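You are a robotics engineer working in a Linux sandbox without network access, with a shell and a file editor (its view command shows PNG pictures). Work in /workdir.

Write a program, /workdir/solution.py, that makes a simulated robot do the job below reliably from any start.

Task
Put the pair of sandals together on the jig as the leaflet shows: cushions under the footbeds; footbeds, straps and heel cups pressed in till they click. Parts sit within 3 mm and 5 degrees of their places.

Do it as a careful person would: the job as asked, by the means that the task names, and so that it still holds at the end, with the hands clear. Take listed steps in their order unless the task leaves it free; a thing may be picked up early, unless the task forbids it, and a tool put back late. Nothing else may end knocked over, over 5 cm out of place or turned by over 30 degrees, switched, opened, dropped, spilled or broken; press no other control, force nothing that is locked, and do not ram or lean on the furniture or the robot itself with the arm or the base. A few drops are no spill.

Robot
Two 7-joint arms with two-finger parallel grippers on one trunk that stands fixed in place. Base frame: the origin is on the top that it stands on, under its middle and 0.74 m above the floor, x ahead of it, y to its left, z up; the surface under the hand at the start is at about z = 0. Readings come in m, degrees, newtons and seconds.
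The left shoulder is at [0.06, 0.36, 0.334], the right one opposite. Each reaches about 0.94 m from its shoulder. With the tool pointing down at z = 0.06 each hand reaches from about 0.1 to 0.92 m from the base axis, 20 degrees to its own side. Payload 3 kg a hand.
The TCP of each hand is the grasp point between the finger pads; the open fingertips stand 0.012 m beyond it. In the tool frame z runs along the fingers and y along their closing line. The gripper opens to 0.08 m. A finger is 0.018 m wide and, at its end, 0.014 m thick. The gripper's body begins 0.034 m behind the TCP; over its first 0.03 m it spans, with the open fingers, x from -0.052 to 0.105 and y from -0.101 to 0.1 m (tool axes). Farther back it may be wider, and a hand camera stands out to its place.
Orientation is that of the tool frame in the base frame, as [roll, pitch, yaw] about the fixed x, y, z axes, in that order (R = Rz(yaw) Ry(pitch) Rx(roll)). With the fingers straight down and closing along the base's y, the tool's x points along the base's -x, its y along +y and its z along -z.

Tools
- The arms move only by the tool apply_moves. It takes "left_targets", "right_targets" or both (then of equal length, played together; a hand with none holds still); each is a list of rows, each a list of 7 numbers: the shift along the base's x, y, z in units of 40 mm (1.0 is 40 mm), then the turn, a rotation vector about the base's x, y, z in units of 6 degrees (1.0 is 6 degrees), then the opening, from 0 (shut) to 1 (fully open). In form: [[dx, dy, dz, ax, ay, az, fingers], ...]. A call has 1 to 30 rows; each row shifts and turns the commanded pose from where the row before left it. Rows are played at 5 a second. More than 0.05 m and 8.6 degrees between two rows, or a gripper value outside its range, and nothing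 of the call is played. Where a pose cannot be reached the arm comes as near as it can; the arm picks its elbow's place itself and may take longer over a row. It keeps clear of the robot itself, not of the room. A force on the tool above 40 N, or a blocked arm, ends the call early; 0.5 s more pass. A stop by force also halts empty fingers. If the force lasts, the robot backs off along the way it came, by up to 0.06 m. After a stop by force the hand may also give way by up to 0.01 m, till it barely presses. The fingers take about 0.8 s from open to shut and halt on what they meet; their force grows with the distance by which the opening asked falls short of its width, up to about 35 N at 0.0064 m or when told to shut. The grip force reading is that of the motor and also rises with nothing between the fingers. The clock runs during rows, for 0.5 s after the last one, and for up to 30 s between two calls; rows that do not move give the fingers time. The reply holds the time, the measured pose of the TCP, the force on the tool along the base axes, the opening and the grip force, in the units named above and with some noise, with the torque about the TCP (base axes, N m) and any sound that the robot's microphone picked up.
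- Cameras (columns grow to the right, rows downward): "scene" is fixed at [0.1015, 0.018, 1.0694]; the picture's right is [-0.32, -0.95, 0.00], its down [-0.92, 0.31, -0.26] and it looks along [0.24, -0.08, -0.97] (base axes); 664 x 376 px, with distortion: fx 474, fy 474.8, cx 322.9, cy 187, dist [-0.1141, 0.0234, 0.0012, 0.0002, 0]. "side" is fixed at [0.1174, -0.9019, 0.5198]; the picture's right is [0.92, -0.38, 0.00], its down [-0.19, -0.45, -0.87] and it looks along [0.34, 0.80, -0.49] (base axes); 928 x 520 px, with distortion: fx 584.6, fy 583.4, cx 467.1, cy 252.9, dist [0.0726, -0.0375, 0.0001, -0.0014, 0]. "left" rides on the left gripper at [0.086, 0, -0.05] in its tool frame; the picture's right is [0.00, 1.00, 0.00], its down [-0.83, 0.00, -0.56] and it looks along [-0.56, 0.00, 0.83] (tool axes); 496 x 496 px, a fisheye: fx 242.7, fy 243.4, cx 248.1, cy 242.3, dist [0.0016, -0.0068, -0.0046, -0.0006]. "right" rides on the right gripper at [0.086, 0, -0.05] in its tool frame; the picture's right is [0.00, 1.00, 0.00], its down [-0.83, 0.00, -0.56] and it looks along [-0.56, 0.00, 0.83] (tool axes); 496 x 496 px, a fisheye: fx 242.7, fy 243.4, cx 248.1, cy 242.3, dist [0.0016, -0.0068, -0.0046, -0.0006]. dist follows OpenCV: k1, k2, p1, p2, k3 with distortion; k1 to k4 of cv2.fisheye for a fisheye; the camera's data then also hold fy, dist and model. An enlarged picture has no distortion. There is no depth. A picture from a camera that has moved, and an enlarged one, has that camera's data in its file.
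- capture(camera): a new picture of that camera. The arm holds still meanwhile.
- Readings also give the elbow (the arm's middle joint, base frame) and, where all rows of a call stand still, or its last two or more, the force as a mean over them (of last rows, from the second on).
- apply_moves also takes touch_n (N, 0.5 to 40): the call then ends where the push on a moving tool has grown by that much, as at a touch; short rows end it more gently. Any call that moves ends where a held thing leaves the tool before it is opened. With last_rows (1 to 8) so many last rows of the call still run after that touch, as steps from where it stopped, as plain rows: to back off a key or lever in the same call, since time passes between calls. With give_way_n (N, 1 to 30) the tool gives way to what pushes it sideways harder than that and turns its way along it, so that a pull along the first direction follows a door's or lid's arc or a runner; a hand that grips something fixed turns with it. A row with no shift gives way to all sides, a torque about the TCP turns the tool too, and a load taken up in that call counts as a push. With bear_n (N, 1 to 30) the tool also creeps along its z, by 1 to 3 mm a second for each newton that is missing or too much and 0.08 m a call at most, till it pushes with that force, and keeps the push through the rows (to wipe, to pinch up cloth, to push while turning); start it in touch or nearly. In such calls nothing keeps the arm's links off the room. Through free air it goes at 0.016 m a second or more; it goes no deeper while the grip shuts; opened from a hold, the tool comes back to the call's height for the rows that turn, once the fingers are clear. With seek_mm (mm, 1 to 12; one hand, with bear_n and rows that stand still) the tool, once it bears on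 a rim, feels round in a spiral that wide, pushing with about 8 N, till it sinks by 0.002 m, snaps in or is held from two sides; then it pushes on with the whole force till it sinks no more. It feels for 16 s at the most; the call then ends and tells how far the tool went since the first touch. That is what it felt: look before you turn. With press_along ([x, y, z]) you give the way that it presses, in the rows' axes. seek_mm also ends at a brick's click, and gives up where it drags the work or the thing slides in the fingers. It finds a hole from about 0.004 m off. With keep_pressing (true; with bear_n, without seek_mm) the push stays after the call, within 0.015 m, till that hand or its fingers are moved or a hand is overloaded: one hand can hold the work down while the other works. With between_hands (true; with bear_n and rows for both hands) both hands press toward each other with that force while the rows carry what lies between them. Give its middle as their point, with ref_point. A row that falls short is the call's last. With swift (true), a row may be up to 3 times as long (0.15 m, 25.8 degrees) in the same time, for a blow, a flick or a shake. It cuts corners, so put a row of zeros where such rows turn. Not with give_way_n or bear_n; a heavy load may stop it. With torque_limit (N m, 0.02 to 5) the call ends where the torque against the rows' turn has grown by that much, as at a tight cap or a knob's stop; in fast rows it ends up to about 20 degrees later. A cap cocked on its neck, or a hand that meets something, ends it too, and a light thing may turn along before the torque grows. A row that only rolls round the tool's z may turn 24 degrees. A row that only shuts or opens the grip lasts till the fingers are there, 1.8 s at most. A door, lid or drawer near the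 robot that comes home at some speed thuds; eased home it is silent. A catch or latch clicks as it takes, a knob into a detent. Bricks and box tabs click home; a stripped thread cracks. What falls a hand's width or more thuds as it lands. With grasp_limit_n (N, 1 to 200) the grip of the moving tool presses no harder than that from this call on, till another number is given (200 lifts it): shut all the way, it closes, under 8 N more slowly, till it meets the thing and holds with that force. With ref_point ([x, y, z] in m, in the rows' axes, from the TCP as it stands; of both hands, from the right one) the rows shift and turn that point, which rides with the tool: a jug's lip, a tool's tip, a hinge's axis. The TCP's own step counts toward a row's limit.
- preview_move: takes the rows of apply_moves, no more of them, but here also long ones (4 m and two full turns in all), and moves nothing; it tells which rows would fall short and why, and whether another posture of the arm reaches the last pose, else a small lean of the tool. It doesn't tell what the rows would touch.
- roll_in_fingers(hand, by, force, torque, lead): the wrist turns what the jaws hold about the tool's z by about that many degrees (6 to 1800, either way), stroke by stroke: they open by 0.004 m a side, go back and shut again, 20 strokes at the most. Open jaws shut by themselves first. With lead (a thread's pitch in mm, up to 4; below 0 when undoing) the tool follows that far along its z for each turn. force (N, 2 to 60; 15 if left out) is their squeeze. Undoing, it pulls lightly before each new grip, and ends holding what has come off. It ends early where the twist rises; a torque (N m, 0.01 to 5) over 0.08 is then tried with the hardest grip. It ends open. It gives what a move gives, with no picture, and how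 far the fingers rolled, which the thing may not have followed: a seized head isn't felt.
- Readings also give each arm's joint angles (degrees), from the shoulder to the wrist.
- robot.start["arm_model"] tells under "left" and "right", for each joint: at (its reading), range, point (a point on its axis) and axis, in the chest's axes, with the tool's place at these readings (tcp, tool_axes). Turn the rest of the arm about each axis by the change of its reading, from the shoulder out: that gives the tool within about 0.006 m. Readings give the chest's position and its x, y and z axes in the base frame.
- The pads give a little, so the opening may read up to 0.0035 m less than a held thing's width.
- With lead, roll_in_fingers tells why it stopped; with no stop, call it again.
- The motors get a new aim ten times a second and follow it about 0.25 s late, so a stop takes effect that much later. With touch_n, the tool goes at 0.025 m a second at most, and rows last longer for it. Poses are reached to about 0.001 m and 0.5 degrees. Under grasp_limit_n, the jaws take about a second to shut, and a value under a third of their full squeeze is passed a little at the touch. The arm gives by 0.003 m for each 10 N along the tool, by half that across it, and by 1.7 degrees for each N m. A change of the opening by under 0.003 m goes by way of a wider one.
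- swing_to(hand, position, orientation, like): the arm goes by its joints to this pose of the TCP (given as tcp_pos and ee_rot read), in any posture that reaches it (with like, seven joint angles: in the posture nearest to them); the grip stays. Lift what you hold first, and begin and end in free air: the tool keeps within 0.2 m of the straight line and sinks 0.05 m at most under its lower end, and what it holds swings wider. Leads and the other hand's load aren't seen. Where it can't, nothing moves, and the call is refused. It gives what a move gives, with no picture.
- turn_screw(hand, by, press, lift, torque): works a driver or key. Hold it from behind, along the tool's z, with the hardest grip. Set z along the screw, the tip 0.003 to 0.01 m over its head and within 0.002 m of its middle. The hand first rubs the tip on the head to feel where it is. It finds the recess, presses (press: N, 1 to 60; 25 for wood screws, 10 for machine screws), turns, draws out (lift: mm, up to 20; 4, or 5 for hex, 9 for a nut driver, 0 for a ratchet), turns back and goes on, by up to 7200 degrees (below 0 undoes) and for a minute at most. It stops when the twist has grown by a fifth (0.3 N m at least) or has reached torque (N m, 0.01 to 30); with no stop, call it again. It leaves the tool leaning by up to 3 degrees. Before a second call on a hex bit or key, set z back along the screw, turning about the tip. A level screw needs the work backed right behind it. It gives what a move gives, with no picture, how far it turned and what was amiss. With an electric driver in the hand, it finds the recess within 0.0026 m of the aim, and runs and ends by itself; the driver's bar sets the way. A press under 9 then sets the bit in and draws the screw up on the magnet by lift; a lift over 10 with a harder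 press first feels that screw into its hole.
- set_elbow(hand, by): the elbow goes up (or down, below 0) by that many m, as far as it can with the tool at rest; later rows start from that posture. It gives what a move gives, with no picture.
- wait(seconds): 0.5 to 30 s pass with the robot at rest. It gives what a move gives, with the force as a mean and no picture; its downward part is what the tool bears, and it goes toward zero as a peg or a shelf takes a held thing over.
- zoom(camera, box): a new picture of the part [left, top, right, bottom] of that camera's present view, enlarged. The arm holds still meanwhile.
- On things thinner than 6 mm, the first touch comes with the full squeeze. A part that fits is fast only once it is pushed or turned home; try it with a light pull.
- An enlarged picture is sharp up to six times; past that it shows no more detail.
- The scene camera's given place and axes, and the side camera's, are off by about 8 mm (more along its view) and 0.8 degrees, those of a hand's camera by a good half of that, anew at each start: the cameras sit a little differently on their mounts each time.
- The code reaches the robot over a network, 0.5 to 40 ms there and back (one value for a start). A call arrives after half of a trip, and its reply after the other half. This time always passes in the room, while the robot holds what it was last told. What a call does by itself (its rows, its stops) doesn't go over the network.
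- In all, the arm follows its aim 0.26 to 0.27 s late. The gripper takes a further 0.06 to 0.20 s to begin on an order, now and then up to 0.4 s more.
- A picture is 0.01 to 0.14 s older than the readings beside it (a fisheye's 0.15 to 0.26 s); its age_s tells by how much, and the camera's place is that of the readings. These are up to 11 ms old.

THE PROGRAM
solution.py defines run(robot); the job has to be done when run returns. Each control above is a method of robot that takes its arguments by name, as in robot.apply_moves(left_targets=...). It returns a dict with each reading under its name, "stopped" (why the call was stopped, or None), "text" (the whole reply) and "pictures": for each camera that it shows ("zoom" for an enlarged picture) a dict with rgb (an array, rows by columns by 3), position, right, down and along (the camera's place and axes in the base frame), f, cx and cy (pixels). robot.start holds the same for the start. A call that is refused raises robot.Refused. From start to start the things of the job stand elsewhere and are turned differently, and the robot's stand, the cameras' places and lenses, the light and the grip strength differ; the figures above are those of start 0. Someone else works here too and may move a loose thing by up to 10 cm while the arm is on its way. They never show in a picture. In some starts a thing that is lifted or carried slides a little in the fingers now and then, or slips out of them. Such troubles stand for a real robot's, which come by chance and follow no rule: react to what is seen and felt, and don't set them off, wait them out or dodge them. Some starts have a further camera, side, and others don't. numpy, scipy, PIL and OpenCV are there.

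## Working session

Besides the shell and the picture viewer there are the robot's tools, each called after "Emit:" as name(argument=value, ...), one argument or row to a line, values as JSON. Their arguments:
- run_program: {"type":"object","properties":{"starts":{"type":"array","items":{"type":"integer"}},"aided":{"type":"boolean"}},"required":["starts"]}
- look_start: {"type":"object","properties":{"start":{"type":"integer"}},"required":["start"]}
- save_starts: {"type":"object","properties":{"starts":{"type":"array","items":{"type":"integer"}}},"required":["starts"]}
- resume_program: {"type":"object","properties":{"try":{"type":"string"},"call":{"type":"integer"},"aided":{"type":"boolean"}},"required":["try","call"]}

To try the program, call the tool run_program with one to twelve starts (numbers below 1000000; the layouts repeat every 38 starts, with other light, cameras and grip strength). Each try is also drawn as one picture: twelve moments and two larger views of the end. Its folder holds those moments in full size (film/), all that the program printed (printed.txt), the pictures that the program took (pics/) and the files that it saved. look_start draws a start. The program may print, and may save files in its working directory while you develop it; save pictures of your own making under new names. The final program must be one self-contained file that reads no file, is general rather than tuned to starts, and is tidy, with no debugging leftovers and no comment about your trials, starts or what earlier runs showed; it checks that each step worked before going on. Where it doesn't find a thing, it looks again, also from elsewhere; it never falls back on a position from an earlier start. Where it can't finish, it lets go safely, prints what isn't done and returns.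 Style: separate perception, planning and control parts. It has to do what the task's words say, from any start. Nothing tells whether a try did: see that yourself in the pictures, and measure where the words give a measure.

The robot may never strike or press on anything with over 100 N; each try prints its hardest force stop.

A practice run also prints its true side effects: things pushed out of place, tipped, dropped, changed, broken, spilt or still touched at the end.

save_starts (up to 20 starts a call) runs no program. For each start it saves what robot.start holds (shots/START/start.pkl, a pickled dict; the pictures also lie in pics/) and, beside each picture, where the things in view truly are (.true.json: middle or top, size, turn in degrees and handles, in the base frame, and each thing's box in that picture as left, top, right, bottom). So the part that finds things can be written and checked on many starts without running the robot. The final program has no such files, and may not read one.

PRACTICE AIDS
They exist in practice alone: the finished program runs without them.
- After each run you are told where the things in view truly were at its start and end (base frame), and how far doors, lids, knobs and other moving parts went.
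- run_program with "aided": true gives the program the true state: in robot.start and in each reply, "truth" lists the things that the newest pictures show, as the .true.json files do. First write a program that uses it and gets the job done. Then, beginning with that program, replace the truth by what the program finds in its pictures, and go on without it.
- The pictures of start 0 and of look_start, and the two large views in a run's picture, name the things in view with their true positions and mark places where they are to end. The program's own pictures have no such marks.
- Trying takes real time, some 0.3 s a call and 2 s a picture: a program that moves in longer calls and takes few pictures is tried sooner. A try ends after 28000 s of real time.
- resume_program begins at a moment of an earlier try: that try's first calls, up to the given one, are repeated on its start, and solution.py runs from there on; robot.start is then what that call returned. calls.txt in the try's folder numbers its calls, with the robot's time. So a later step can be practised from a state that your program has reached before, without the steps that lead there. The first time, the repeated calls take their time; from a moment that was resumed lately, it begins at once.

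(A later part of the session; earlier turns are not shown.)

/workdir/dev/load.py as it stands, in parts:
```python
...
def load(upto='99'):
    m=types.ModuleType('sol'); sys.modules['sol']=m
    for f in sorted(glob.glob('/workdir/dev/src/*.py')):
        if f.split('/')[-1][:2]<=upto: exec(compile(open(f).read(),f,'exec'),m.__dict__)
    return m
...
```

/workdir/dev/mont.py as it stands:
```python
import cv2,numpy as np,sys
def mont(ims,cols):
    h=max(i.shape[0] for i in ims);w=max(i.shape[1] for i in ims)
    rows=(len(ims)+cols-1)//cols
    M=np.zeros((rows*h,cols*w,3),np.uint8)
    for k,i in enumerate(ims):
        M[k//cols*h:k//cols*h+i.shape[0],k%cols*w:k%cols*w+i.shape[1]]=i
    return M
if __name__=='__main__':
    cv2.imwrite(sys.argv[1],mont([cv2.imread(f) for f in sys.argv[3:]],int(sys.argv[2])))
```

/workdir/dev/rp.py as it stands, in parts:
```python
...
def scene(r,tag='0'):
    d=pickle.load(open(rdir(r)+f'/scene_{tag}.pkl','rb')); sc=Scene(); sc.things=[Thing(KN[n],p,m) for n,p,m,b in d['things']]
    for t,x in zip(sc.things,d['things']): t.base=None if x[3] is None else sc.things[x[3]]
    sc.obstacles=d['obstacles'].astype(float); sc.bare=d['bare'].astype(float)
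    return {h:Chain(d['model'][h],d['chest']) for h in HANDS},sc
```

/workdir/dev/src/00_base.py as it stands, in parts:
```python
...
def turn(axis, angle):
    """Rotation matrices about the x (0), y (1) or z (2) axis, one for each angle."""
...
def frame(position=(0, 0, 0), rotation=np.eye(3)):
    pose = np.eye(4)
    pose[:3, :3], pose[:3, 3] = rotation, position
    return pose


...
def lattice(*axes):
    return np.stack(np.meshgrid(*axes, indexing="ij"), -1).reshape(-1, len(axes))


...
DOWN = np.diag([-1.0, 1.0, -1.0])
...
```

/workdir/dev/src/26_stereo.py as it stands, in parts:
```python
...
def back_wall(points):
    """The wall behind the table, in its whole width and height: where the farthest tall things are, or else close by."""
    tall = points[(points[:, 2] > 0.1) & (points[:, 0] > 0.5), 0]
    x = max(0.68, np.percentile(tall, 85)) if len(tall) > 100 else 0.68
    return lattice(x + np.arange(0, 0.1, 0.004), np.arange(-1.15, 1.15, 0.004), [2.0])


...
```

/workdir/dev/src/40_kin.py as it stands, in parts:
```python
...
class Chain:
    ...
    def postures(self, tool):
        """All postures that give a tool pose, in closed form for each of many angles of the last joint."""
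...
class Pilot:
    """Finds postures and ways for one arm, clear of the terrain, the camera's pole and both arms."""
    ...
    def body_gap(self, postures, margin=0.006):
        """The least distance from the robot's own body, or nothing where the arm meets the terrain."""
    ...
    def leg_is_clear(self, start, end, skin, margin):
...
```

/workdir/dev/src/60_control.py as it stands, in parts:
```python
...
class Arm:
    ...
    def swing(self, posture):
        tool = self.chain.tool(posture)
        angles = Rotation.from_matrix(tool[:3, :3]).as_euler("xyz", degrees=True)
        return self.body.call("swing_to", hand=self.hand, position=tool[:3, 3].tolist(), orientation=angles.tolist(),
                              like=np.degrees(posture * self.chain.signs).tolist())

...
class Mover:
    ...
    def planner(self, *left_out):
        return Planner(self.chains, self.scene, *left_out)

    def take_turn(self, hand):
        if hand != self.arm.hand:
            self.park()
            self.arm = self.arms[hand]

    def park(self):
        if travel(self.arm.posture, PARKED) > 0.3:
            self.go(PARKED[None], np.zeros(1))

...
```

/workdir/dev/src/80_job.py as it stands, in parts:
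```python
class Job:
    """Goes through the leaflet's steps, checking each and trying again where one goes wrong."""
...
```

```bash
cd /workdir/dev; cat src/24_search* src/26_stereo*; cat rp.py; cat sf.py; ls /workdir; ls /workdir/*/ | grep 023
```

```text
def colour_cast(views):
    """The colour cast of a camera, from the commonest colour of the table under it."""
    found = []
    for view in views:
        ground = lattice(np.arange(0.05, 0.65, 0.01), view.pose[1, 3] + np.arange(-0.4, 0.4, 0.01), [0])
        pixels = view.project(ground[view.shows(ground)])
        colours = sample(view.colours, pixels)
        lit = (sample(view.rgb, pixels).max(-1) < 245) & (colours[:, 2] > np.percentile(colours[:, 2], 20))
        found.append(colours[lit, :2] - TABLE.mean[:2])
    casts = np.concatenate(found)
    tried = casts[::len(casts) // 400 + 1]
    near = length(casts - tried[:, None]) < 0.025
    return casts[near[(near.sum(1) * np.exp(-dot(tried, tried) / 0.2 ** 2)).argmax()]].mean(0)


class Search:
    """Finds poses in which a kind of part, lying on a level surface, agrees roughly with a picture."""
    STEP, CELL = 4 * MM, 40 * MM
    SHIFTS = lattice(*[np.arange(STEP - CELL, CELL, 2 * STEP) / 2] * 2, [0])

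    def __init__(self, view, low, high):
        self.view = view
        counts = np.maximum(1, np.round((np.subtract(high, low)[:2]) / self.CELL))
        middle = np.add(low, high) / 2
        self.cells = middle * (1, 1, 0) + self.CELL * lattice(*[np.arange(n) - (n - 1) / 2 for n in counts], [0])
        self.pixel = view.pixel_size(middle)
        self.sigma = max(1, 2.5 * MM / self.pixel)
        dx, dy = self.slopes(view.colours, max(0.6, self.sigma / 3))
        energy = dot(dx, dx) + dot(dy, dy) + 0.08 ** 2
        self.ridges = blurred(np.dstack([dot(dx, dx) - dot(dy, dy), 2 * dot(dx, dy)]) / energy[..., None], 0.7 * self.sigma)

    @staticmethod
    def slopes(image, sigma):
        """An image's slopes along its rows and columns, such that a step of one gives one."""
        image = blurred(image, sigma)
        return [cv2.Sobel(image, -1, *order, scale=np.hypot(sigma, 0.7) * np.sqrt(2 * np.pi) / 8) for order in ((1, 0), (0, 1))]

    def proposals(self, kind, floors=(0,)):
        """Scores and poses, the best first and no two alike."""
        view, shape = self.view, kind.shape
        likeness = view.likeness(kind.colour)
        features = np.dstack([self.ridges, *self.slopes(likeness, self.sigma)])
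        likeness = cv2.dilate(blurred(likeness, 0.4 * self.sigma), np.ones((int(8 * MM / self.pixel) | 1,) * 2, np.uint8))
        core, found = shape.core[::len(shape.core) // 25 + 1], []
        for (index, rest), floor in product(enumerate(rests(kind)), floors):
            period = 2 * np.pi / (1 if index else kind.turns)
            yaws = np.linspace(0, period, int(period * shape.radius / (8 * MM)) + 1, endpoint=False)
            poses = np.array([frame((0, 0, floor), rotation) @ rest for rotation in turn(2, yaws)])
            cores = core @ poses[:, :3, :3].transpose(0, 2, 1) + poses[:, None, :3, 3]
            for cell in self.cells[view.shows(self.cells)]:
                middle = cell + cores.mean((0, 1))
                moves = view.project(middle + self.SHIFTS) - view.project(middle)
                if sample(likeness, view.project(middle) + moves * 2.2).max() < 0.4:
                    continue
                tints = sample(likeness, view.project(cell + cores)[:, None] + moves[3::7, None]).mean(-1).max(1)
                chosen = np.argsort(-tints)[:min(24, (tints > max(0.45, 0.8 * tints.max())).sum())]
                for pose in frame(cell) @ poses[chosen]:
                    scores = self.scores(shape, pose, moves, features)
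                    found.append((scores.max(), frame(self.SHIFTS[scores.argmax()]) @ pose))
        distinct = []
        for score, pose in sorted(found, key=lambda entry: -entry[0])[:150]:
            if not any(np.all(np.less(deviation(kind, pose, other), (12 * MM, 20 * DEG))) for _, other in distinct):
                distinct.append((score, pose))
            if len(distinct) == 12:
                break
        return distinct

    def scores(self, shape, pose, moves, features):
        """For each move of a model in the picture, how well edges and the border of its colour follow its own."""
        lens = self.view.pose[:3, 3]
        points, along, outward, styles, outline = facing_edges(shape, pose, lens, 3 if len(shape.edges) > 300 else 2)
        across = np.cross(along, unit(points - lens))
        sizes = length(across)
        across *= np.sign(dot(across, outward) + 1e-9)[:, None]
        pixels, ahead, outside = self.view.project(np.array([points, points + MM * along, points + MM * across]))
        normals = unit(ahead - pixels)[:, ::-1] * (1, -1)
        x, y = normals.T * np.sign(dot(normals, outside - pixels))
        border = sizes * outline * (styles == TINTED)
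        weights = np.c_[np.c_[x * x - y * y, 2 * x * y] * (sizes / sizes.sum())[:, None],
                        np.c_[-x, -y] * (border / border.sum())[:, None]]
        return sample(features, pixels + moves[:, None]).reshape(len(moves), -1) @ weights.ravel().astype(np.float32)

    def matches(self, kind, others, floors, loose):
        """The best few proposals, each fitted closely."""
        return [align([self.view], Thing(kind, pose), others, loose, 5 * MM) for _, pose in self.proposals(kind, floors)[:6]]


def relief(views):
    """Points on all that stands up from the table, from pictures taken a few centimetres apart.

    The pictures are laid on level planes, one height after the other; a point lies where they agree best.
    """
    lens, fine = views[0].pose[:3, 3], 8
    xs, ys = np.arange(-0.16, 1.3, 0.016), lens[1] + np.arange(-0.32, 0.32, 0.016)
    ground = lattice(xs, ys, [0]).reshape(len(xs), len(ys), 3)
    heights = lens[2] - 1 / np.linspace(1 / (lens[2] + 0.02), 1 / (lens[2] - 0.32), 150)

    def refined(grid):
        return cv2.resize(np.float32(grid), None, fx=fine, fy=fine)

    images = [blurred(view.colours[..., 2], 0.6) for view in views]
    images = [image - blurred(image, 2.5) for image in images]
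    costs = []
    for height in heights:
        plane = lens + (ground - lens) * (1 - height / lens[2])
        first, *rest = [cv2.remap(image, refined(view.project(plane)), None, cv2.INTER_LINEAR)
                        for view, image in zip(views, images)]
        costs.append(blurred(sum(np.abs(first - other) for other in rest), 2)[::2, ::2] / len(rest))
    costs, ground = np.array(costs) + 0.003, refined(ground)[::2, ::2]
    height, least = np.float32(heights)[costs.argmin(0)], costs.min(0)
    texture = np.abs(sample(images[0], views[0].project(ground)))
    sure = (least < 0.45 * np.median(costs[::5], axis=0)) & (least < 0.7 * costs[heights < 0.008].min(0))
    sure &= (texture > 0.8 * blurred(texture, 1.5)) & (np.abs(height - cv2.medianBlur(height, 5)) < 0.006)
    points = lens + (ground[sure] - lens) * (1 - height[sure, None] / lens[2])
    points = points[np.all([view.shows(points, 4 * MM) for view in views], axis=0)]
    return points[cKDTree(points).query_ball_point(points, 0.014, return_length=True) > 7]


def standing(points):
    """Drops specks that hang in the air."""
    if not len(points):
        return points
    cells = ((points - points.min(0)) / 0.015).astype(int)
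    filled = np.zeros(cells.max(0) + 1, bool)
    filled[tuple(cells.T)] = True
    lumps = label(filled, np.ones((3, 3, 3)))[0][tuple(cells.T)]
    sizes = np.bincount(lumps)
    return points[((sizes > 250) | (np.bincount(lumps, points[:, 2] < 0.07) > sizes / 3))[lumps]]


def back_wall(points):
    """The wall behind the table, in its whole width and height: where the farthest tall things are, or else close by."""
    tall = points[(points[:, 2] > 0.1) & (points[:, 0] > 0.5), 0]
    x = max(0.68, np.percentile(tall, 85)) if len(tall) > 100 else 0.68
    return lattice(x + np.arange(0, 0.1, 0.004), np.arange(-1.15, 1.15, 0.004), [2.0])


def bare_table(view):
    """Points at which a picture shows the table itself."""
    ground = lattice(np.arange(0.1, 0.66, 0.005), view.pose[1, 3] + np.arange(-0.2, 0.2, 0.005), [0])
    return ground[view.shows(ground) & (view.likeness(TABLE, view.project(ground)) > 0.4)]
from data import *
from mont import mont
import glob
def stream(f):
    out=[]
    with open(f,'rb') as h:
        try:
            while 1: out.append(pickle.load(h))
        except EOFError: return out
def rdir(r): return sorted(glob.glob(f'/workdir/runs/{r}' if '_' in str(r) else f'/workdir/runs/*_start{r}'))[-1]
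class Views:
    def __init__(s,r): s.D=stream(rdir(r)+'/views.pkl')
    def __len__(s): return len(s.D)
    def __getitem__(s,no):
        d=dict(s.D[no-1]); v=View.__new__(View); v.__dict__.update(d); v.rgb=cv2.imdecode(d['jpg'],1)[...,::-1].copy(); v.eye=Eye(); v.eye.correction=d['corr']; v.eye.cast=d['cast']; return v
def fits(r): return [None]+stream(rdir(r)+'/fits.pkl')
def scene(r,tag='0'):
    d=pickle.load(open(rdir(r)+f'/scene_{tag}.pkl','rb')); sc=Scene(); sc.things=[Thing(KN[n],p,m) for n,p,m,b in d['things']]
    for t,x in zip(sc.things,d['things']): t.base=None if x[3] is None else sc.things[x[3]]
    sc.obstacles=d['obstacles'].astype(float); sc.bare=d['bare'].astype(float)
    return {h:Chain(d['model'][h],d['chest']) for h in HANDS},sc
import sys,glob,cv2
from mont import mont
r=sys.argv[1]; d=sorted(glob.glob(f'/workdir/runs/{r}' if '_' in r else f'/workdir/runs/*_start{r}'))[-1]
n=[]
for a in sys.argv[2:]:
    n+= list(range(int(a.split('-')[0]),int(a.split('-')[1])+1)) if '-' in a else [int(a)]
cv2.imwrite('/workdir/pics/m1.png',mont([cv2.imread(f'{d}/fits/{i}.jpg') for i in n],min(len(n),4 if len(n)>6 else 3)))
__pycache__
dev
pics
runs
shots
solution.py
start0
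023_start1
023_start11
023_start3
023_start4
```

```bash
cd /workdir/runs; awk '/======== heel cushion/{p=1} p' 023_start11/dev.txt | cut -c1-190 | head -120
```

```text
  312.7 step ======== heel cushion -1 real 310 cpu 71
  312.7 pick right heel cushion at [0.31 0.24 0.  ] hold (0, 0, 6.5) tilt 0 cost 1.0 lift 0.050
  314.5     swing   [0.4688, -0.1037, 0.2361] F [1.2, 0.7, 0.7] op 0.0749   [ 48.  18.   1. 110.  -1.  52.  49.]
  316.6     swing   [0.4384, 0.3601, 0.627] F [-0.8, -0.2, -0.4] op 0.0749   [ -0. -25.   0. 100.   0. 105.  -0.]
  318.6     swing   [0.5431, -0.2114, 0.5214] F [-0.5, 0.2, -0.2] op 0.0803   [ 17.  -9.   0. 101.  -0.  88.  -5.]
  321.4     swing   [0.3117, 0.2359, 0.0656] F [-0.4, 0.3, 0.7] op 0.0803   [ 66.  39.   1. 104.  -1.  37. -22.]
  322.6     apply 1x [0. 0. 0.] f42  [0.3117, 0.2359, 0.0656] F [-0.7, -0.2, 1.1] op 0.0421   
  323.6   #21 track heel cushion e0.87 c0.96 s1.00 d [-1.6 -1.2  0.2  0.   0.   0. ] TRUE-err [-0.1 -0.  -0.4] yaw -0.0 tilt 0.0/0 
  324.5     apply 1x [-1.7 -0.9  0.5] f42  [0.3105, 0.2356, 0.0657] F [0.1, 0.2, 0.5] op 0.0421   
  325.7     apply 3x [ -0.5  -0.6 -29.6] f42  [0.3098, 0.2349, 0.0363] F [-0.4, 0.4, -0.1] op 0.0421   
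  326.7   #22 track heel cushion e0.89 c0.96 s1.00 d [ 0.3 -0.2  0.1  0.   0.   0. ] TRUE-err [ 0.2 -0.3 -0.2] yaw -0.0 tilt 0.0/0 
  328.3     apply 5x [  0.1   0.6 -20.3] f42 {'touch_n': 6} [0.3099, 0.2347, 0.0163] F [-0.1, 0.7, -0.2] op 0.0421   
  329.2     apply 1x [0. 0. 0.] f0  [0.31, 0.2346, 0.016] F [0.1, 1.0, 0.8] op 0.0264   
  330.4     apply 3x [ 0.  0. 50.] f0  [0.3105, 0.2341, 0.0657] F [1.6, 0.3, -0.2] op 0.0264   
  331.4   #23 measure_load heel cushion e0.94 c0.95 s0.79 d [ 0.2  0.1  0.1 -0.1  0.  -0. ] TRUE-err [-0.2  0.5 -0.4] yaw -0.0 tilt 0.2/0 
  331.4 insert 
  334.0     swing   [0.2862, -0.0836, 0.1069] F [0.5, -0.5, -0.3] op 0.0264   [ 56.  -2.  -5. 164.  -1.  18. -69.]
  335.0   #24 measure_load heel cushion e0.94 c0.93 s0.79 d [-0.  -0.2 -0.2 -0.1 -0.  -0. ] TRUE-err [ 0.3 -0.2  0.5] yaw -0.0 tilt 0.3/0 
  335.0   #25 track left sole e0.92 c0.85 s1.00 d [-0.3 -0.8 -0.5  0.   0.  -0.1] TRUE-err [ 0.4 -0.2 -0. ] yaw -0.2 tilt 0.2/0 
  336.5     apply 4x [ -1.   -0.8 -45.2] f0  [0.283, -0.0836, 0.0613] F [-0.3, -0.1, -0.1] op 0.0264   
  337.6   #26 measure_load heel cushion e0.93 c0.96 s0.79 d [-0.1  0.2  0.4 -0.4 -0.2 -0. ] TRUE-err [-0.2  0.6 -0.1] yaw -0.0 tilt 0.8/0 
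  337.6   #27 track left sole e0.86 c0.80 s0.79 d [ 0.1  0.1 -0.   0.  -0.   0. ] TRUE-err [ 0.5 -0.2 -0.1] yaw -0.2 tilt 0.2/0 
  338.5     apply 1x [ 2.7 -0.6 -2.6] f0  [0.2864, -0.0851, 0.0584] F [0.2, 0.7, -0.8] op 0.0264   
  339.2     apply 1x [-0.8  0.8 -0.1] f0  [0.2862, -0.0841, 0.0594] F [-0.3, -0.6, -0.6] op 0.0264   
  340.0     apply 1x [-0.6 -0.2 -1.1] f0  [0.2859, -0.0842, 0.0583] F [-0.8, -0.2, -0.3] op 0.0264   
  341.0     apply 4x [-0.3 -0.1 -8. ] f0 {'touch_n': 5} [0.2868, -0.0845, 0.0564] F [-0.5, 0.8, 1.4] op 0.0264 row 3 (right hand): TOUCH  
  341.8     apply 1x [-1.2  0.2  4.9] f0  [0.2856, -0.085, 0.0602] F [0.3, -0.3, -0.5] op 0.0264   
  342.8   #28 measure_load heel cushion e0.93 c0.96 s0.81 d [ 0.3 -0.  -0.2 -0.4 -0.2  0. ] TRUE-err [-0.3  0.4 -0.1] yaw -0.0 tilt 0.5/0 
  342.8   #29 track left sole e0.85 c0.79 s0.79 d [ 0.1 -0.1 -0.2 -0.  -0.  -0. ] TRUE-err [ 0.6 -0.3 -0.2] yaw -0.2 tilt 0.2/0 
  343.7     apply 1x [ 0.2 -0.1 -1.8] f0  [0.2851, -0.0842, 0.058] F [-1.0, 0.0, 0.8] op 0.0264   
  344.5     apply 1x [ 0.7 -0.9  0.3] f0  [0.2862, -0.0859, 0.0589] F [1.0, 1.2, -0.9] op 0.0264   
  345.2     apply 1x [-0.4  0.8 -0.6] f0  [0.2851, -0.0843, 0.0577] F [0.3, -0.5, 0.8] op 0.0264   
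  345.9     apply 1x [ 0.7 -0.8  0.6] f0  [0.2858, -0.0854, 0.0595] F [-0.6, 0.9, 0.7] op 0.0264   
  346.8     apply 1x [-0.   0.3 -1.2] f0  [0.2846, -0.0854, 0.0583] F [-0.1, 0.6, -1.0] op 0.0264   
  347.5     apply 1x [1.2 0.3 0. ] f0  [0.287, -0.0844, 0.0579] F [-0.5, -0.4, 0.2] op 0.0264   
  348.2     apply 1x [-1.2 -0.7  0.4] f0  [0.2863, -0.0847, 0.0589] F [0.5, 0.1, 0.1] op 0.0264   
  349.0     apply 1x [-0.5 -0.4 -0.6] f0  [0.2859, -0.0846, 0.0582] F [-0.3, -0.3, 0.0] op 0.0264   
  350.0     apply 4x [-0.1 -0.5 -7.9] f0 {'touch_n': 5} [0.285, -0.0853, 0.0554] F [-0.5, -0.2, 0.7] op 0.0264 row 2 (right hand): TOUCH  
  350.7     apply 1x [0.4 0.8 5.9] f0  [0.2851, -0.086, 0.0612] F [0.1, 0.4, 0.0] op 0.0264   
  351.7   #30 measure_load heel cushion e0.93 c0.96 s0.79 d [-0.1 -0.2 -0.1 -0.4 -0.3 -0. ] TRUE-err [ 0.1  0.3 -0.2] yaw -0.0 tilt 0.8/0 
  351.7   #31 track left sole e0.85 c0.78 s0.78 d [ 0.1 -0.2  0.1  0.   0.   0.2] TRUE-err [ 0.7  0.5 -0.2] yaw 0.0 tilt 0.2/0 
  352.7     apply 1x [ 0.2  1.8 -2.6] f0  [0.2851, -0.0845, 0.0582] F [-0.5, 0.7, -0.8] op 0.0264   
  353.7     apply 4x [ 0.2  0.3 -7.7] f0 {'touch_n': 5} [0.2852, -0.0833, 0.056] F [0.8, 0.2, 0.2] op 0.0264 row 2 (right hand): TOUCH  
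  354.4     apply 1x [ 0.4 -1.5  5.5] f0  [0.2855, -0.0851, 0.0616] F [-0.6, 0.2, 0.2] op 0.0264   
  355.5   #32 measure_load heel cushion e0.93 c0.96 s0.81 d [ 0.   0.1  0.1  0.3  0.1 -0. ] TRUE-err [ 0.2  0.2 -0.6] yaw -0.0 tilt 0.0/1 
  355.5   #33 track left sole e0.86 c0.78 s0.79 d [ 0.2  0.2 -0.   0.  -0.  -0.1] TRUE-err [ 0.9  0.7 -0.2] yaw -0.1 tilt 0.2/0 
  356.4     apply 1x [-1.   0.3 -3.3] f0  [0.2847, -0.085, 0.0584] F [0.7, 0.0, -0.2] op 0.0264   
  357.8     apply 4x [ 0.5  0.  -8.1] f0 {'touch_n': 5} [0.2861, -0.0843, 0.0533] F [-0.4, -0.2, 0.2] op 0.0264 row 4 (right hand): TOUCH  
  357.8 release 
  358.7     apply 1x [0. 0. 0.] f42  [0.2861, -0.0843, 0.0533] F [0.1, 0.1, 0.2] op 0.0426   
  360.9     apply 3x [ 0.  0. 50.] f42  [0.2857, -0.0854, 0.1037] F [-0.3, 0.2, -0.9] op 0.0426   
  361.9   #34 track heel cushion e0.88 c0.83 s0.79 d [-0.5 -0.8  1.7  0.1  1.7  0. ] TRUE-err [ 0.4 -0.9  1.8] yaw -0.0 tilt 1.5/0 
  361.9 step ======== ball cushion -1 real 354 cpu 73
  361.9 pick left ball cushion at [0.43 0.26 0.01] hold (0, 0, 6.5) tilt 0 cost 0.9 lift 0.050
  365.4     swing   [0.4392, -0.3606, 0.6276] F [0.3, 1.0, 0.8] op 0.0426   [  1. -25.  -0. 100.  -0. 105.   0.]
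  368.3     swing   [0.4339, 0.256, 0.0658] F [0.1, 0.7, 0.1] op 0.0749   [ 13.  10.   2. 158.  -2.  12.  32.]
  369.5     apply 1x [0. 0. 0.] f50  [0.4339, 0.256, 0.0657] F [-0.5, 0.8, 1.1] op 0.05   
  370.5   #35 track ball cushion e0.86 c0.94 s1.00 d [-1.9 -1.4  0.4  0.   0.   0. ] TRUE-err [ 0.3  0.1 -0. ] yaw -0.0 tilt 0.0/0 
  371.4     apply 1x [-1.5 -1.9  0.7] f50  [0.4328, 0.2541, 0.067] F [0.7, 0.3, 1.2] op 0.05   
  372.5     apply 3x [ -0.4   0.  -30.5] f50  [0.4328, 0.2541, 0.0358] F [-0.1, -0.1, -0.8] op 0.05   
  373.6   #36 track ball cushion e0.87 c0.93 s1.00 d [-0.2 -0.1  0.2  0.   0.   0. ] TRUE-err [ 0.2 -0.   0.1] yaw -0.0 tilt 0.0/0 
  374.9     apply 4x [ -0.5  -0.1 -19.5] f50 {'touch_n': 6} [0.4318, 0.2544, 0.017] F [1.0, 0.1, 0.2] op 0.05   
  375.9     apply 1x [0. 0. 0.] f0  [0.4319, 0.2542, 0.0169] F [0.5, -0.3, 1.2] op 0.0346   
  377.0     apply 3x [ 0.  0. 50.] f0  [0.4308, 0.2552, 0.0682] F [-0.1, 0.2, -0.1] op 0.0346   
  378.0   #37 measure_load ball cushion e0.91 c0.92 s0.86 d [ 0.2 -0.   0.   0.1  0.1 -0. ] TRUE-err [-0.4  0.2  0.4] yaw -0.0 tilt 0.5/0 
  378.0 insert 
  380.1     swing   [0.5128, 0.0471, 0.1739] F [0.2, 0.0, -0.5] op 0.0346   [ 27.  10.   8. 136.  -4.  22. -15.]
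  381.9     swing   [0.3843, -0.0838, 0.1066] F [0.0, -0.4, 0.0] op 0.0341   [ 47.  21.   6. 128.  -4.  31. -63.]
  383.0   #38 measure_load* ball cushion e0.94 c0.44 s0.88 d [-0.2  0.3 -2.5  0.2 -0.2  0. ] TRUE-err [-0.4  1.1  0.2] yaw 0.0 tilt 0.3/1 
  383.0   #39 track left sole e0.87 c0.77 s0.85 d [-0.5  0.6  0.  -0.  -0.  -0.1] TRUE-err [ 0.4  1.3 -0.2] yaw -0.2 tilt 0.2/0 
  383.9     apply 1x [-0.2  0.3  0.2] f0  [0.3842, -0.0836, 0.1073] F [0.1, 0.8, 0.4] op 0.0341   
  385.3     apply 4x [ -0.2   0.2 -42.7] f0  [0.3843, -0.0842, 0.0636] F [0.2, -0.2, -0.1] op 0.0341   
  386.3   #40 measure_load ball cushion e0.91 c0.46 s0.92 d [ 0.3 -0.1 -0.1  0.1 -0.1  0. ] TRUE-err [0.7 0.3 0.6] yaw 0.0 tilt 0.0/1 
  386.3   #41 track left sole e0.85 c0.63 s0.62 d [ 0.1 -0.2  0.   0.  -0.  -0. ] TRUE-err [ 0.5  1.1 -0.2] yaw -0.2 tilt 0.2/0 
  387.2     apply 1x [-0.4  0.8 -2.2] f0  [0.3836, -0.0833, 0.0626] F [-0.2, -0.6, 0.0] op 0.0341   
  388.6     apply 4x [ 0.2 -0.2 -8.9] f0 {'touch_n': 5} [0.3841, -0.0826, 0.0536] F [0.4, -0.7, 0.8] op 0.0341   
  388.6 release 
  389.5     apply 1x [0. 0. 0.] f50  [0.3841, -0.0826, 0.0536] F [0.3, -0.1, -0.1] op 0.0503   
  391.7     apply 3x [ 0.  0. 50.] f50  [0.3836, -0.0823, 0.1041] F [0.0, -0.2, 0.4] op 0.0503   
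  392.7   #42 track ball cushion e0.80 c0.54 s0.65 d [ 0.9  1.8  1.2 -2.9 -2.7 -0. ] TRUE-err [1.1 2.1 1.6] yaw 0.0 tilt 4.1/0 
  392.7 step ======== heel cushion 1 real 379 cpu 75
  392.7 pick right heel cushion at [ 0.57 -0.49  0.  ] hold (0, 0, 6.5) tilt 0 cost 2.4 lift 0.050
  395.6     swing   [0.4386, 0.3602, 0.6279] F [-0.2, 0.7, -0.1] op 0.0503   [  0. -25.  -0. 100.  -0. 105.   0.]
  399.5     swing   [0.5706, -0.4954, 0.0659] F [-0.4, -0.3, 0.4] op 0.0426   [ -18.   24.    3.  131.   -3.   25. -133.]
  400.5   #43 track heel cushion e0.87 c0.96 s1.00 d [-0.2 -0.8  0.2  0.   0.   0. ] TRUE-err [-0.3  0.2 -0.4] yaw 0.0 tilt 0.0/0 
  401.8     apply 3x [ -1.   -0.5 -29.8] f42  [0.5693, -0.4956, 0.0352] F [0.5, 0.8, 0.2] op 0.0426   
  402.8   #44 track heel cushion e0.90 c0.96 s1.00 d [0.1 0.1 0.1 0.  0.  0. ] TRUE-err [-0.2  0.3 -0.3] yaw 0.0 tilt 0.0/0 
  404.4     apply 4x [  0.7   0.1 -19.5] f42 {'touch_n': 6} [0.5706, -0.4959, 0.0167] F [-0.4, -0.3, 0.0] op 0.0426   
  405.1     apply 1x [-0.8  0.2 -0.5] f42  [0.5693, -0.4954, 0.0166] F [-0.3, 0.3, 0.0] op 0.0426   
  406.2     apply 1x [0. 0. 0.] f0  [0.5693, -0.4954, 0.0165] F [1.1, 0.3, 0.2] op 0.0265   
  407.4     apply 3x [ 0.  0. 50.] f0  [0.5682, -0.4959, 0.0669] F [-0.1, -0.2, -0.4] op 0.0265   
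  408.4   #45 measure_load heel cushion e0.93 c0.90 s0.82 d [ 0.2  0.2  0.1 -0.2 -0.3 -0. ] TRUE-err [-0.1 -0.1 -0. ] yaw 0.0 tilt 0.7/1 
  408.4 insert 
  408.4     REFUSED swing_to [0.6019485373160155, -0.41529228589015316, 0.19664735839307174] [-27.  14.  36. 138.  76. -18. -73.] the robot refused a move (it found no way there; nothing mov
  409.6     swing   [0.5694, -0.4956, 0.0972] F [0.4, -0.4, -0.2] op 0.0265   [ -20.   20.    5.  132.   -3.   28. -133.]
  409.6     REFUSED swing_to [0.6175129912651498, -0.3625872184177102, 0.305140594854332] [  32.   -0.  -46.  137.  -83.  -13. -117.] the robot refused a move (it found no way there; nothing
  412.7     swing   [0.6138, -0.2169, 0.4265] F [0.7, -0.7, -0.1] op 0.0264   [ -49.  -25.   52.  136.  -74.   -4. -118.]
  412.7     REFUSED swing_to [0.28427727881902154, -0.19613713944334743, 0.10703931265556793] [ -86.  -18.  112.  150. -141.  -27. -128.] the robot refused a move (it found no way there; not
  415.4     swing   [0.6298, -0.1654, 0.4266] F [-0.4, 0.2, -0.7] op 0.0264   [-42. -15.  55. 139. -24. -10. -95.]
  415.4     REFUSED swing_to [0.2842772788190206, -0.1961371394433467, 0.10703931265556785] [-16.  16.  62. 150. 146. -26. -44.] the robot refused a move (it found no way there; nothing move
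  415.4 SETBACK in insert : there is no way to a pose
  415.4 put_aside 
  415.4 set_down 
  419.6     swing   [0.3001, 0.0405, 0.0682] F [0.0, 0.0, 0.4] op 0.0264   [ 52.  18.   6. 143.  -5.  19. -58.]
  420.6   #46 measure_load heel cushion e0.93 c0.95 s0.82 d [-0.   0.1  0.1  0.  -0.  -0. ] TRUE-err [-0.4  0.7 -0.4] yaw -0.0 tilt 0.2/0 
  422.3     apply 4x [ -0.6   0.  -42.1] f0  [0.2992, 0.0419, 0.0256] F [-0.4, -0.8, 0.4] op 0.0264   
  423.3   #47 measure_load heel cushion e0.90 c0.96 s0.84 d [ 0.2 -0.1 -0.3 -0.4 -0.2  0. ] TRUE-err [-0.3 -0.1 -0.2] yaw -0.0 tilt 0.4/0 
  425.4     apply 7x [  0.3  -1.3 -13.3] f0 {'touch_n': 4} [0.2991, 0.0393, 0.0165] F [0.6, -0.6, 1.0] op 0.0264 row 7 (right hand): TOUCH  
  425.4 release 
  426.5     apply 1x [0. 0. 0.] f42  [0.2992, 0.0389, 0.0164] F [0.0, -0.3, 1.3] op 0.0428   
  428.7     apply 3x [ 0.  0. 50.] f42  [0.2991, 0.0386, 0.068] F [0.1, -0.5, -0.7] op 0.0428   
  429.7   #48 track heel cushion e0.88 c0.96 s1.00 d [ 0.2 -0.5  0.2  0.   0.   0. ] TRUE-err [-0.3  0.6 -0.2] yaw -0.0 tilt 0.5/0 
  429.7 pick left heel cushion at [0.3  0.04 0.01] hold (0, 0, 6.5) tilt 1 cost 0.8 lift 0.050
  432.0     swing   [0.5483, -0.0971, 0.4478] F [0.1, -0.3, 0.2] op 0.0428   [ 25.  -9.   4. 115.  -3.  62. -28.]
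  433.8     swing   [0.4395, -0.3607, 0.6279] F [-1.0, 0.5, 0.0] op 0.0428   [  0. -25.  -0. 100.  -0. 105.   0.]
  435.1     swing   [0.5186, 0.2505, 0.5843] F [-0.1, -0.5, -0.7] op 0.0503   [ 12. -21.   1. 107.   0.  82.  13.]
  437.5     swing   [0.2999, 0.0389, 0.0663] F [-0.5, 0.3, 0.1] op 0.0503   [ 50.  11.   3. 156.  -1.  12.  54.]
  438.4     apply 1x [0. 0. 0.] f42  [0.2999, 0.0389, 0.0663] F [0.6, -0.2, 0.3] op 0.042   
  439.4   #49 track heel cushion e0.84 c0.96 s1.00 d [-0.2 -0.3  0.1  0.   0.   0. ] TRUE-err [-0.5  0.3 -0.1] yaw -0.0 tilt 0.5/0 
  440.8     apply 3x [ -0.5  -0.5 -29.9] f42  [0.2997, 0.0395, 0.037] F [-0.4, 0.0, 0.9] op 0.042   
```

```bash
cd /workdir/runs; for s in 11 1 3 4; do echo == $s; grep -E "REFUSED|SETBACK|step ==| pick |force" 023_start$s/dev.txt | sed -E 's/([0-9]\.[0-9]{3})[0-9]+/\1/g; s/the robot refused a move//' | cut -c1-200 | head -40; done
```

```text
== 11
  219.3 SETBACK in search_near : no camera can be brought to a place
  227.3 step ======== left sole -1 real 240 cpu 64
  227.3 pick left left sole at [0.31 0.03 0.01] hold (-22, 1.2, 12) tilt 0 cost 1.2 lift 0.051
  251.7 SETBACK in pick : the left sole slipped out of the fingers
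  255.9 pick left left sole at [0.3  0.03 0.01] hold (-22, 1.2, 12) tilt 0 cost 0.9 lift 0.051
  287.6 step ======== right sole 1 real 286 cpu 70
  287.6 pick left right sole at [ 0.35 -0.31  0.01] hold (-22, -1.2, 12) tilt 0 cost 0.8 lift 0.051
  312.7 step ======== heel cushion -1 real 310 cpu 71
  312.7 pick right heel cushion at [0.31 0.24 0.  ] hold (0, 0, 6.5) tilt 0 cost 1.0 lift 0.050
  361.9 step ======== ball cushion -1 real 354 cpu 73
  361.9 pick left ball cushion at [0.43 0.26 0.01] hold (0, 0, 6.5) tilt 0 cost 0.9 lift 0.050
  392.7 step ======== heel cushion 1 real 379 cpu 75
  392.7 pick right heel cushion at [ 0.57 -0.49  0.  ] hold (0, 0, 6.5) tilt 0 cost 2.4 lift 0.050
  408.4     REFUSED swing_to [0.601, -0.415, 0.196] [-27.  14.  36. 138.  76. -18. -73.]  (it found no way there; nothing moved)
  409.6     REFUSED swing_to [0.617, -0.362, 0.305] [  32.   -0.  -46.  137.  -83.  -13. -117.]  (it found no way there; nothing moved)
  412.7     REFUSED swing_to [0.284, -0.196, 0.107] [ -86.  -18.  112.  150. -141.  -27. -128.]  (it found no way there; nothing moved)
  415.4     REFUSED swing_to [0.284, -0.196, 0.107] [-16.  16.  62. 150. 146. -26. -44.]  (it found no way there; nothing moved)
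  415.4 SETBACK in insert : there is no way to a pose
  429.7 pick left heel cushion at [0.3  0.04 0.01] hold (0, 0, 6.5) tilt 1 cost 0.8 lift 0.050
  467.0 SETBACK in insert : it doesn't sit right
  467.0 SETBACK in step : the heel cushion couldn't be put in
== 1
  156.0 step ======== left sole -1 real 182 cpu 49
  156.0 pick left left sole at [ 0.33 -0.21  0.01] hold (-22, 1.2, 12) tilt 0 cost 1.0 lift 0.051
  204.8 step ======== right sole 1 real 224 cpu 51
  204.8 pick right right sole at [ 0.28 -0.57  0.01] hold (-22, -1.2, 12) tilt 14 cost 3.1 lift 0.050
  238.8 step ======== heel cushion -1 real 252 cpu 53
  238.8 pick left heel cushion at [ 0.26 -0.05  0.  ] hold (0, 0, 6.5) tilt 0 cost 1.8 lift 0.050
  252.2 SETBACK in pick : the heel cushion isn't where it was
  256.1 pick left heel cushion at [ 0.2  -0.01  0.  ] hold (0, 0, 6.5) tilt 0 cost 2.1 lift 0.050
  282.9 step ======== ball cushion -1 real 289 cpu 57
  282.9 pick left ball cushion at [ 0.5  -0.05  0.  ] hold (0, 0, 6.5) tilt 0 cost 1.9 lift 0.050
  317.9 step ======== heel cushion 1 real 318 cpu 58
  317.9 pick right heel cushion at [ 0.35 -0.76  0.  ] hold (0, 0, 6.5) tilt 0 cost 2.4 lift 0.050
  343.2     REFUSED swing_to [0.285, -0.445, 0.106] [  44.   15.  -76.  156. -144.  -25.  -35.]  (it found no way there; nothing moved)
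  347.5     REFUSED swing_to [0.285, -0.445, 0.106] [-86.  15.  75. 156. 145. -25.  52.]  (it found no way there; nothing moved)
  349.9     REFUSED swing_to [0.285, -0.445, 0.106] [-131.  -20.   97.  158. -133.  -28.  -47.]  (it found no way there; nothing moved)
  351.8     REFUSED swing_to [0.285, -0.445, 0.106] [  93.  -16. -103.  156.  142.  -26.   55.]  (it found no way there; nothing moved)
  351.8 SETBACK in insert : there is no way to a pose
  351.8     REFUSED swing_to [0.359, -0.689, 0.067] [-51.  16.   3. 147.  -1.  17. -47.]  (it found no way there; nothing moved)
  353.2     REFUSED swing_to [0.359, -0.689, 0.067] [-86.  19.  33. 146. -30.  20. -26.]  (it found no way there; nothing moved)
  366.9 pick right heel cushion at [ 0.36 -0.69  0.01] hold (0, 0, 6.5) tilt 0 cost 2.4 lift 0.050
  378.4     REFUSED swing_to [0.455, -0.510, 0.144] [  23.   10.  -58.  147. -107.  -14.  -31.]  (it found no way there; nothing moved)
  380.3     REFUSED swing_to [0.284, -0.445, 0.105] [-86.  14.  75. 156. 145. -24.  52.]  (it found no way there; nothing moved)
  382.2     REFUSED swing_to [0.284, -0.445, 0.105] [  92.  -17. -101.  157.  140.  -26.   58.]  (it found no way there; nothing moved)
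  382.2     REFUSED swing_to [0.524, -0.575, 0.265] [-73.  -7.  40. 155. -32. -15. -19.]  (it found no way there; nothing moved)
  382.2 SETBACK in insert : there is no way to a pose
  394.6 pick right heel cushion at [ 0.36 -0.69  0.01] hold (0, 0, 6.5) tilt 0 cost 2.4 lift 0.050
  406.4     REFUSED swing_to [0.451, -0.510, 0.142] [  21.   10.  -56.  147. -108.  -15.  -45.]  (it found no way there; nothing moved)
  408.4     REFUSED swing_to [0.285, -0.445, 0.106] [-86.  15.  76. 156. 145. -25.  52.]  (it found no way there; nothing moved)
  410.5     REFUSED swing_to [0.285, -0.445, 0.106] [-130.  -21.   97.  158. -133.  -28.  -47.]  (it found no way there; nothing moved)
  413.1     REFUSED swing_to [0.285, -0.445, 0.106] [  93.  -16. -102.  156.  142.  -26.   55.]  (it found no way there; nothing moved)
  413.1 SETBACK in insert : there is no way to a pose
  413.1     REFUSED swing_to [0.359, -0.689, 0.067] [-47.  15.  -1. 147.   3.  17. -50.]  (it found no way there; nothing moved)
  426.4 pick right heel cushion at [ 0.36 -0.69  0.01] hold (0, 0, 6.5) tilt 0 cost 2.4 lift 0.050
  439.4     REFUSED swing_to [0.453, -0.512, 0.143] [  22.   10.  -57.  147. -108.  -14.  -23.]  (it found no way there; nothing moved)
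  441.4     REFUSED swing_to [0.285, -0.445, 0.106] [-86.  15.  76. 156. 145. -25.  52.]  (it found no way there; nothing moved)
  443.3     REFUSED swing_to [0.285, -0.445, 0.106] [  92.  -16. -102.  157.  142.  -25.   55.]  (it found no way there; nothing moved)
  443.3     REFUSED swing_to [0.485, -0.653, 0.216] [-46.   1.  15. 153.  13.  -8.  12.]  (it found no way there; nothing moved)
  443.3 SETBACK in insert : there is no way to a pose
  456.1 pick right heel cushion at [ 0.36 -0.69  0.01] hold (0, 0, 6.5) tilt 0 cost 2.4 lift 0.050
  469.1     REFUSED swing_to [0.450, -0.512, 0.142] [  22.   10.  -58.  147. -109.  -14.  -53.]  (it found no way there; nothing moved)
== 3
  151.4 step ======== left sole -1 real 179 cpu 49
  151.4 pick right left sole at [0.33 0.19 0.01] hold (-22, 1.2, 12) tilt 0 cost 0.8 lift 0.051
  186.4 step ======== right sole 1 real 205 cpu 50
  186.4 pick left right sole at [ 0.32 -0.16  0.01] hold (-22, -1.2, 12) tilt 0 cost 1.1 lift 0.051
  224.7 step ======== heel cushion -1 real 238 cpu 52
  224.7 pick right heel cushion at [ 0.47 -0.36  0.01] hold (0, 0, 6.5) tilt 0 cost 0.8 lift 0.050
  259.8 step ======== ball cushion -1 real 266 cpu 54
  259.8 pick left ball cushion at [ 0.41 -0.35  0.  ] hold (0, 0, 6.5) tilt 0 cost 1.0 lift 0.050
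  290.2     apply 1x [0. 0. 0.] f50  [0.382, 0.066, 0.053] F [-0.4, 0.1, -0.4] op 0.047 row 1 (left hand): the force on the tool passed its limit at 40 N (the readings are from after the stop)  
  293.2 SETBACK in insert : it doesn't sit right
  293.2 pick left ball cushion at [0.06 0.15 0.  ] hold (0, 0, 6.5) tilt 0 cost 3.9 lift 0.064
  311.5 SETBACK in insert : there is no way to a pose
  311.5 SETBACK in set_down : there is no way to a pose
  311.5 SETBACK in set_down : there is no way to a pose
  311.5 SETBACK in set_down : there is no way to a pose
  311.5 SETBACK in set_down : there is no way to a pose
  311.5 SETBACK in set_down : there is no way to a pose
  311.5 SETBACK in set_down : there is no way to a pose
  311.5 SETBACK in set_down : there is no way to a pose
  311.5 SETBACK in step : the ball cushion couldn't be put in
  311.5 SETBACK in set_down : there is no way to a pose
== 4
  191.3 step ======== left sole -1 real 220 cpu 60
  191.3 pick left left sole at [ 0.26 -0.01  0.01] hold (-22, 1.2, 12) tilt 0 cost 1.0 lift 0.063
  225.3 step ======== right sole 1 real 249 cpu 61
  225.3 pick left right sole at [ 0.23 -0.37  0.01] hold (-22, -1.2, 12) tilt 23 cost 4.0 lift 0.050
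  239.3 SETBACK in pick : the right sole slipped out of the fingers
  244.5 pick left right sole at [ 0.25 -0.36  0.01] hold (-22, -1.2, 12) tilt 23 cost 3.5 lift 0.050
  261.0 SETBACK in pick : the right sole slipped out of the fingers
  266.5 pick left right sole at [ 0.26 -0.36  0.01] hold (-22, -1.2, 12) tilt 23 cost 3.5 lift 0.050
  301.5 step ======== heel cushion -1 real 314 cpu 75
  301.5 pick left heel cushion at [ 0.4  -0.05  0.  ] hold (0, 0, 6.5) tilt 0 cost 2.0 lift 0.050
  336.9 step ======== ball cushion -1 real 342 cpu 76
  336.9 pick right ball cushion at [0.32 0.18 0.  ] hold (0, 0, 6.5) tilt 0 cost 1.0 lift 0.058
  381.2 step ======== heel cushion 1 real 381 cpu 78
  381.2 pick right heel cushion at [ 0.45 -0.43  0.  ] hold (0, 0, 6.5) tilt 0 cost 3.7 lift 0.050
  397.8     REFUSED swing_to [0.235, -0.246, 0.105] [ -66.  -14.   86.  163. -141.  -23.  -47.]  (it found no way there; nothing moved)
  400.9     REFUSED swing_to [0.235, -0.246, 0.105] [-48.  13.  93. 162. 144. -22.  49.]  (it found no way there; nothing moved)
  404.5     REFUSED swing_to [0.235, -0.246, 0.105] [ 114.   14.  -94.  163. -141.  -23.  -47.]  (it found no way there; nothing moved)
  406.1     REFUSED swing_to [0.235, -0.246, 0.105] [ -66.  -14.   86.  163. -141.  -23.  -47.]  (it found no way there; nothing moved)
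  406.1 SETBACK in insert : there is no way to a pose
  406.1     REFUSED swing_to [0.299, 0.009, 0.067] [ 55.  15.   2. 148.  -1.  16. -32.]  (it found no way there; nothing moved)
  418.3 pick left heel cushion at [0.3  0.01 0.01] hold (0, 0, 6.5) tilt 0 cost 1.3 lift 0.050
  449.6 SETBACK in insert : it doesn't sit right
  449.6 SETBACK in step : the heel cushion couldn't be put in
```

```bash
cd /workdir/dev; cat build.sh; python3 -c "
import pickle
s=pickle.load(open('/workdir/shots/0/start.pkl','rb'))
print(s['arm_model']['right']['range'], s['arm_model']['left']['range'])"; grep -h -B1 -A1 "REFUSED" /workdir/runs/023_start4/dev.txt | sed -E 's/([0-9]\.[0-9]{3})[0-9]+/\1/g; s/the robot refused a move//' | cut -c1-170; grep -h REFUSED /workdir/runs/0*/dev.txt | sed -E 's/.*refused a move//' | sort | uniq -c
```

```text
#!/bin/bash
cd /workdir/dev; cat src/*.py > ../solution.py; if [ "$1" != final ]; then cat hooks.py $1 >> ../solution.py; fi; python -m pyflakes ../solution.py 2>/dev/null | head; python -m py_compile ../solution.py; wc -l ../solution.py
[[-164.0, 164.0], [-99.0, 99.0], [-164.0, 164.0], [6.0, 174.0], [-164.0, 164.0], [-33.0, 179.0], [-209.0, 119.0]] [[-164.0, 164.0], [-99.0, 99.0], [-164.0, 164.0], [6.0, 174.0], [-164.0, 164.0], [-33.0, 179.0], [-209.0, 119.0]]
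  397.8     swing   [0.379, -0.449, 0.121] F [0.1, -0.3, 0.5] op 0.026   [-30.  -9.  14. 168. -55.  20. -37.]
  397.8     REFUSED swing_to [0.235, -0.246, 0.105] [ -66.  -14.   86.  163. -141.  -23.  -47.]  (it found no way there; nothing moved)
  400.9     swing   [0.434, -0.322, 0.108] F [0.6, -0.4, -0.8] op 0.026   [-37.   2.  52. 165.  46.  -1.   4.]
  400.9     REFUSED swing_to [0.235, -0.246, 0.105] [-48.  13.  93. 162. 144. -22.  49.]  (it found no way there; nothing moved)
  404.5     swing   [0.392, -0.168, 0.094] F [0.2, -0.1, 0.8] op 0.026   [ 35.   8. -18. 164. -45. -12. -23.]
  404.5     REFUSED swing_to [0.235, -0.246, 0.105] [ 114.   14.  -94.  163. -141.  -23.  -47.]  (it found no way there; nothing moved)
  406.1     swing   [0.358, -0.126, 0.132] F [0.1, 0.3, 0.2] op 0.026   [ 14.   2.   4. 163. -72. -14. -25.]
  406.1     REFUSED swing_to [0.235, -0.246, 0.105] [ -66.  -14.   86.  163. -141.  -23.  -47.]  (it found no way there; nothing moved)
  406.1 SETBACK in insert : there is no way to a pose
--
  406.1 set_down 
  406.1     REFUSED swing_to [0.299, 0.009, 0.067] [ 55.  15.   2. 148.  -1.  16. -32.]  (it found no way there; nothing moved)
  407.3     swing   [0.368, -0.095, 0.113] F [-0.1, 0.3, -0.9] op 0.026   [ 15.   6.  11. 159. -62.  -6. -21.]
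     46  (it found no way there; nothing moved)
```

```bash
cd /workdir/dev; cat > x_swing.py <<'EOF'

def run(robot):
    import pickle
    d=pickle.load(open('/workdir/runs/023_start11/scene_0.pkl','rb')) if os.path.exists('/workdir/runs/023_start11/scene_0.pkl') else None
    job=Job(robot); _J[0]=job; m=job.mover
    pts=lattice(np.arange(0.0,0.7,.004),np.arange(-1,1,.004),[0.09])
    job.scene.obstacles=np.concatenate([pts,back_wall(np.zeros((0,3)))]+([d['obstacles'].astype(float)] if d else [pts[pts[:,0]>.55]+(0,0,.2)]))
    print('scene',d is not None)
    m.take_turn('right'); m.park(); arm=m.arm
    pilot=m.planner().pilots['right']; rng=np.random.default_rng(int(abs(robot.start['left_tcp_pos'][0])*1e4)); out=[]
    while len(out)<130:
        tool=frame((rng.uniform(.2,.45),rng.uniform(-.55,-.1),rng.uniform(.15,.22)),turn(2,rng.uniform(0,6.28))@DOWN@turn(1,rng.uniform(-.3,.3)))
        P=arm.chain.postures(tool)
        if not len(P): continue
        P=P[pilot.body_gap(P)>.012]
        if rng.random()<.7: P=P[np.abs(P[:,4])>1.0]
        if not len(P): continue
        q=P[rng.integers(len(P))]
        for sh in (1,.5,.25):
            a=arm.posture; b=a+sh*(q-a)
            if not pilot.leg_is_clear(a,b,Pilot.HAND_SKIN,.018): continue
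            try: s=arm.swing(b); out.append((a,b,1,arm.posture)); break
            except Setback as e: out.append((a,b,0,str(e)))
    pickle.dump(out,open('legs.pkl','wb')); print(sum(o[2] for o in out),len(out))
EOF
./build.sh x_swing.py
```

```text
1911 ../solution.py
```

Emit:
run_program(
  starts=[11],
  aided=true,
)

```text
start 11: the simulator could not run this start; take another
```

```bash
ls -lt /workdir/runs | head -4; ls /workdir/runs/024* 2>/dev/null; cat /workdir/runs/024*/printed.txt 2>/dev/null | tail
```

```text
total 140
drwxr-xr-x 4 agent agent 4096 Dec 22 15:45 024_start11
drwxr-xr-x 5 agent agent 4096 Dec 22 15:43 023_start1
drwxr-xr-x 5 agent agent 4096 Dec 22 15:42 023_start4
dev.txt
pics
printed.txt
solution.py
scene True
```

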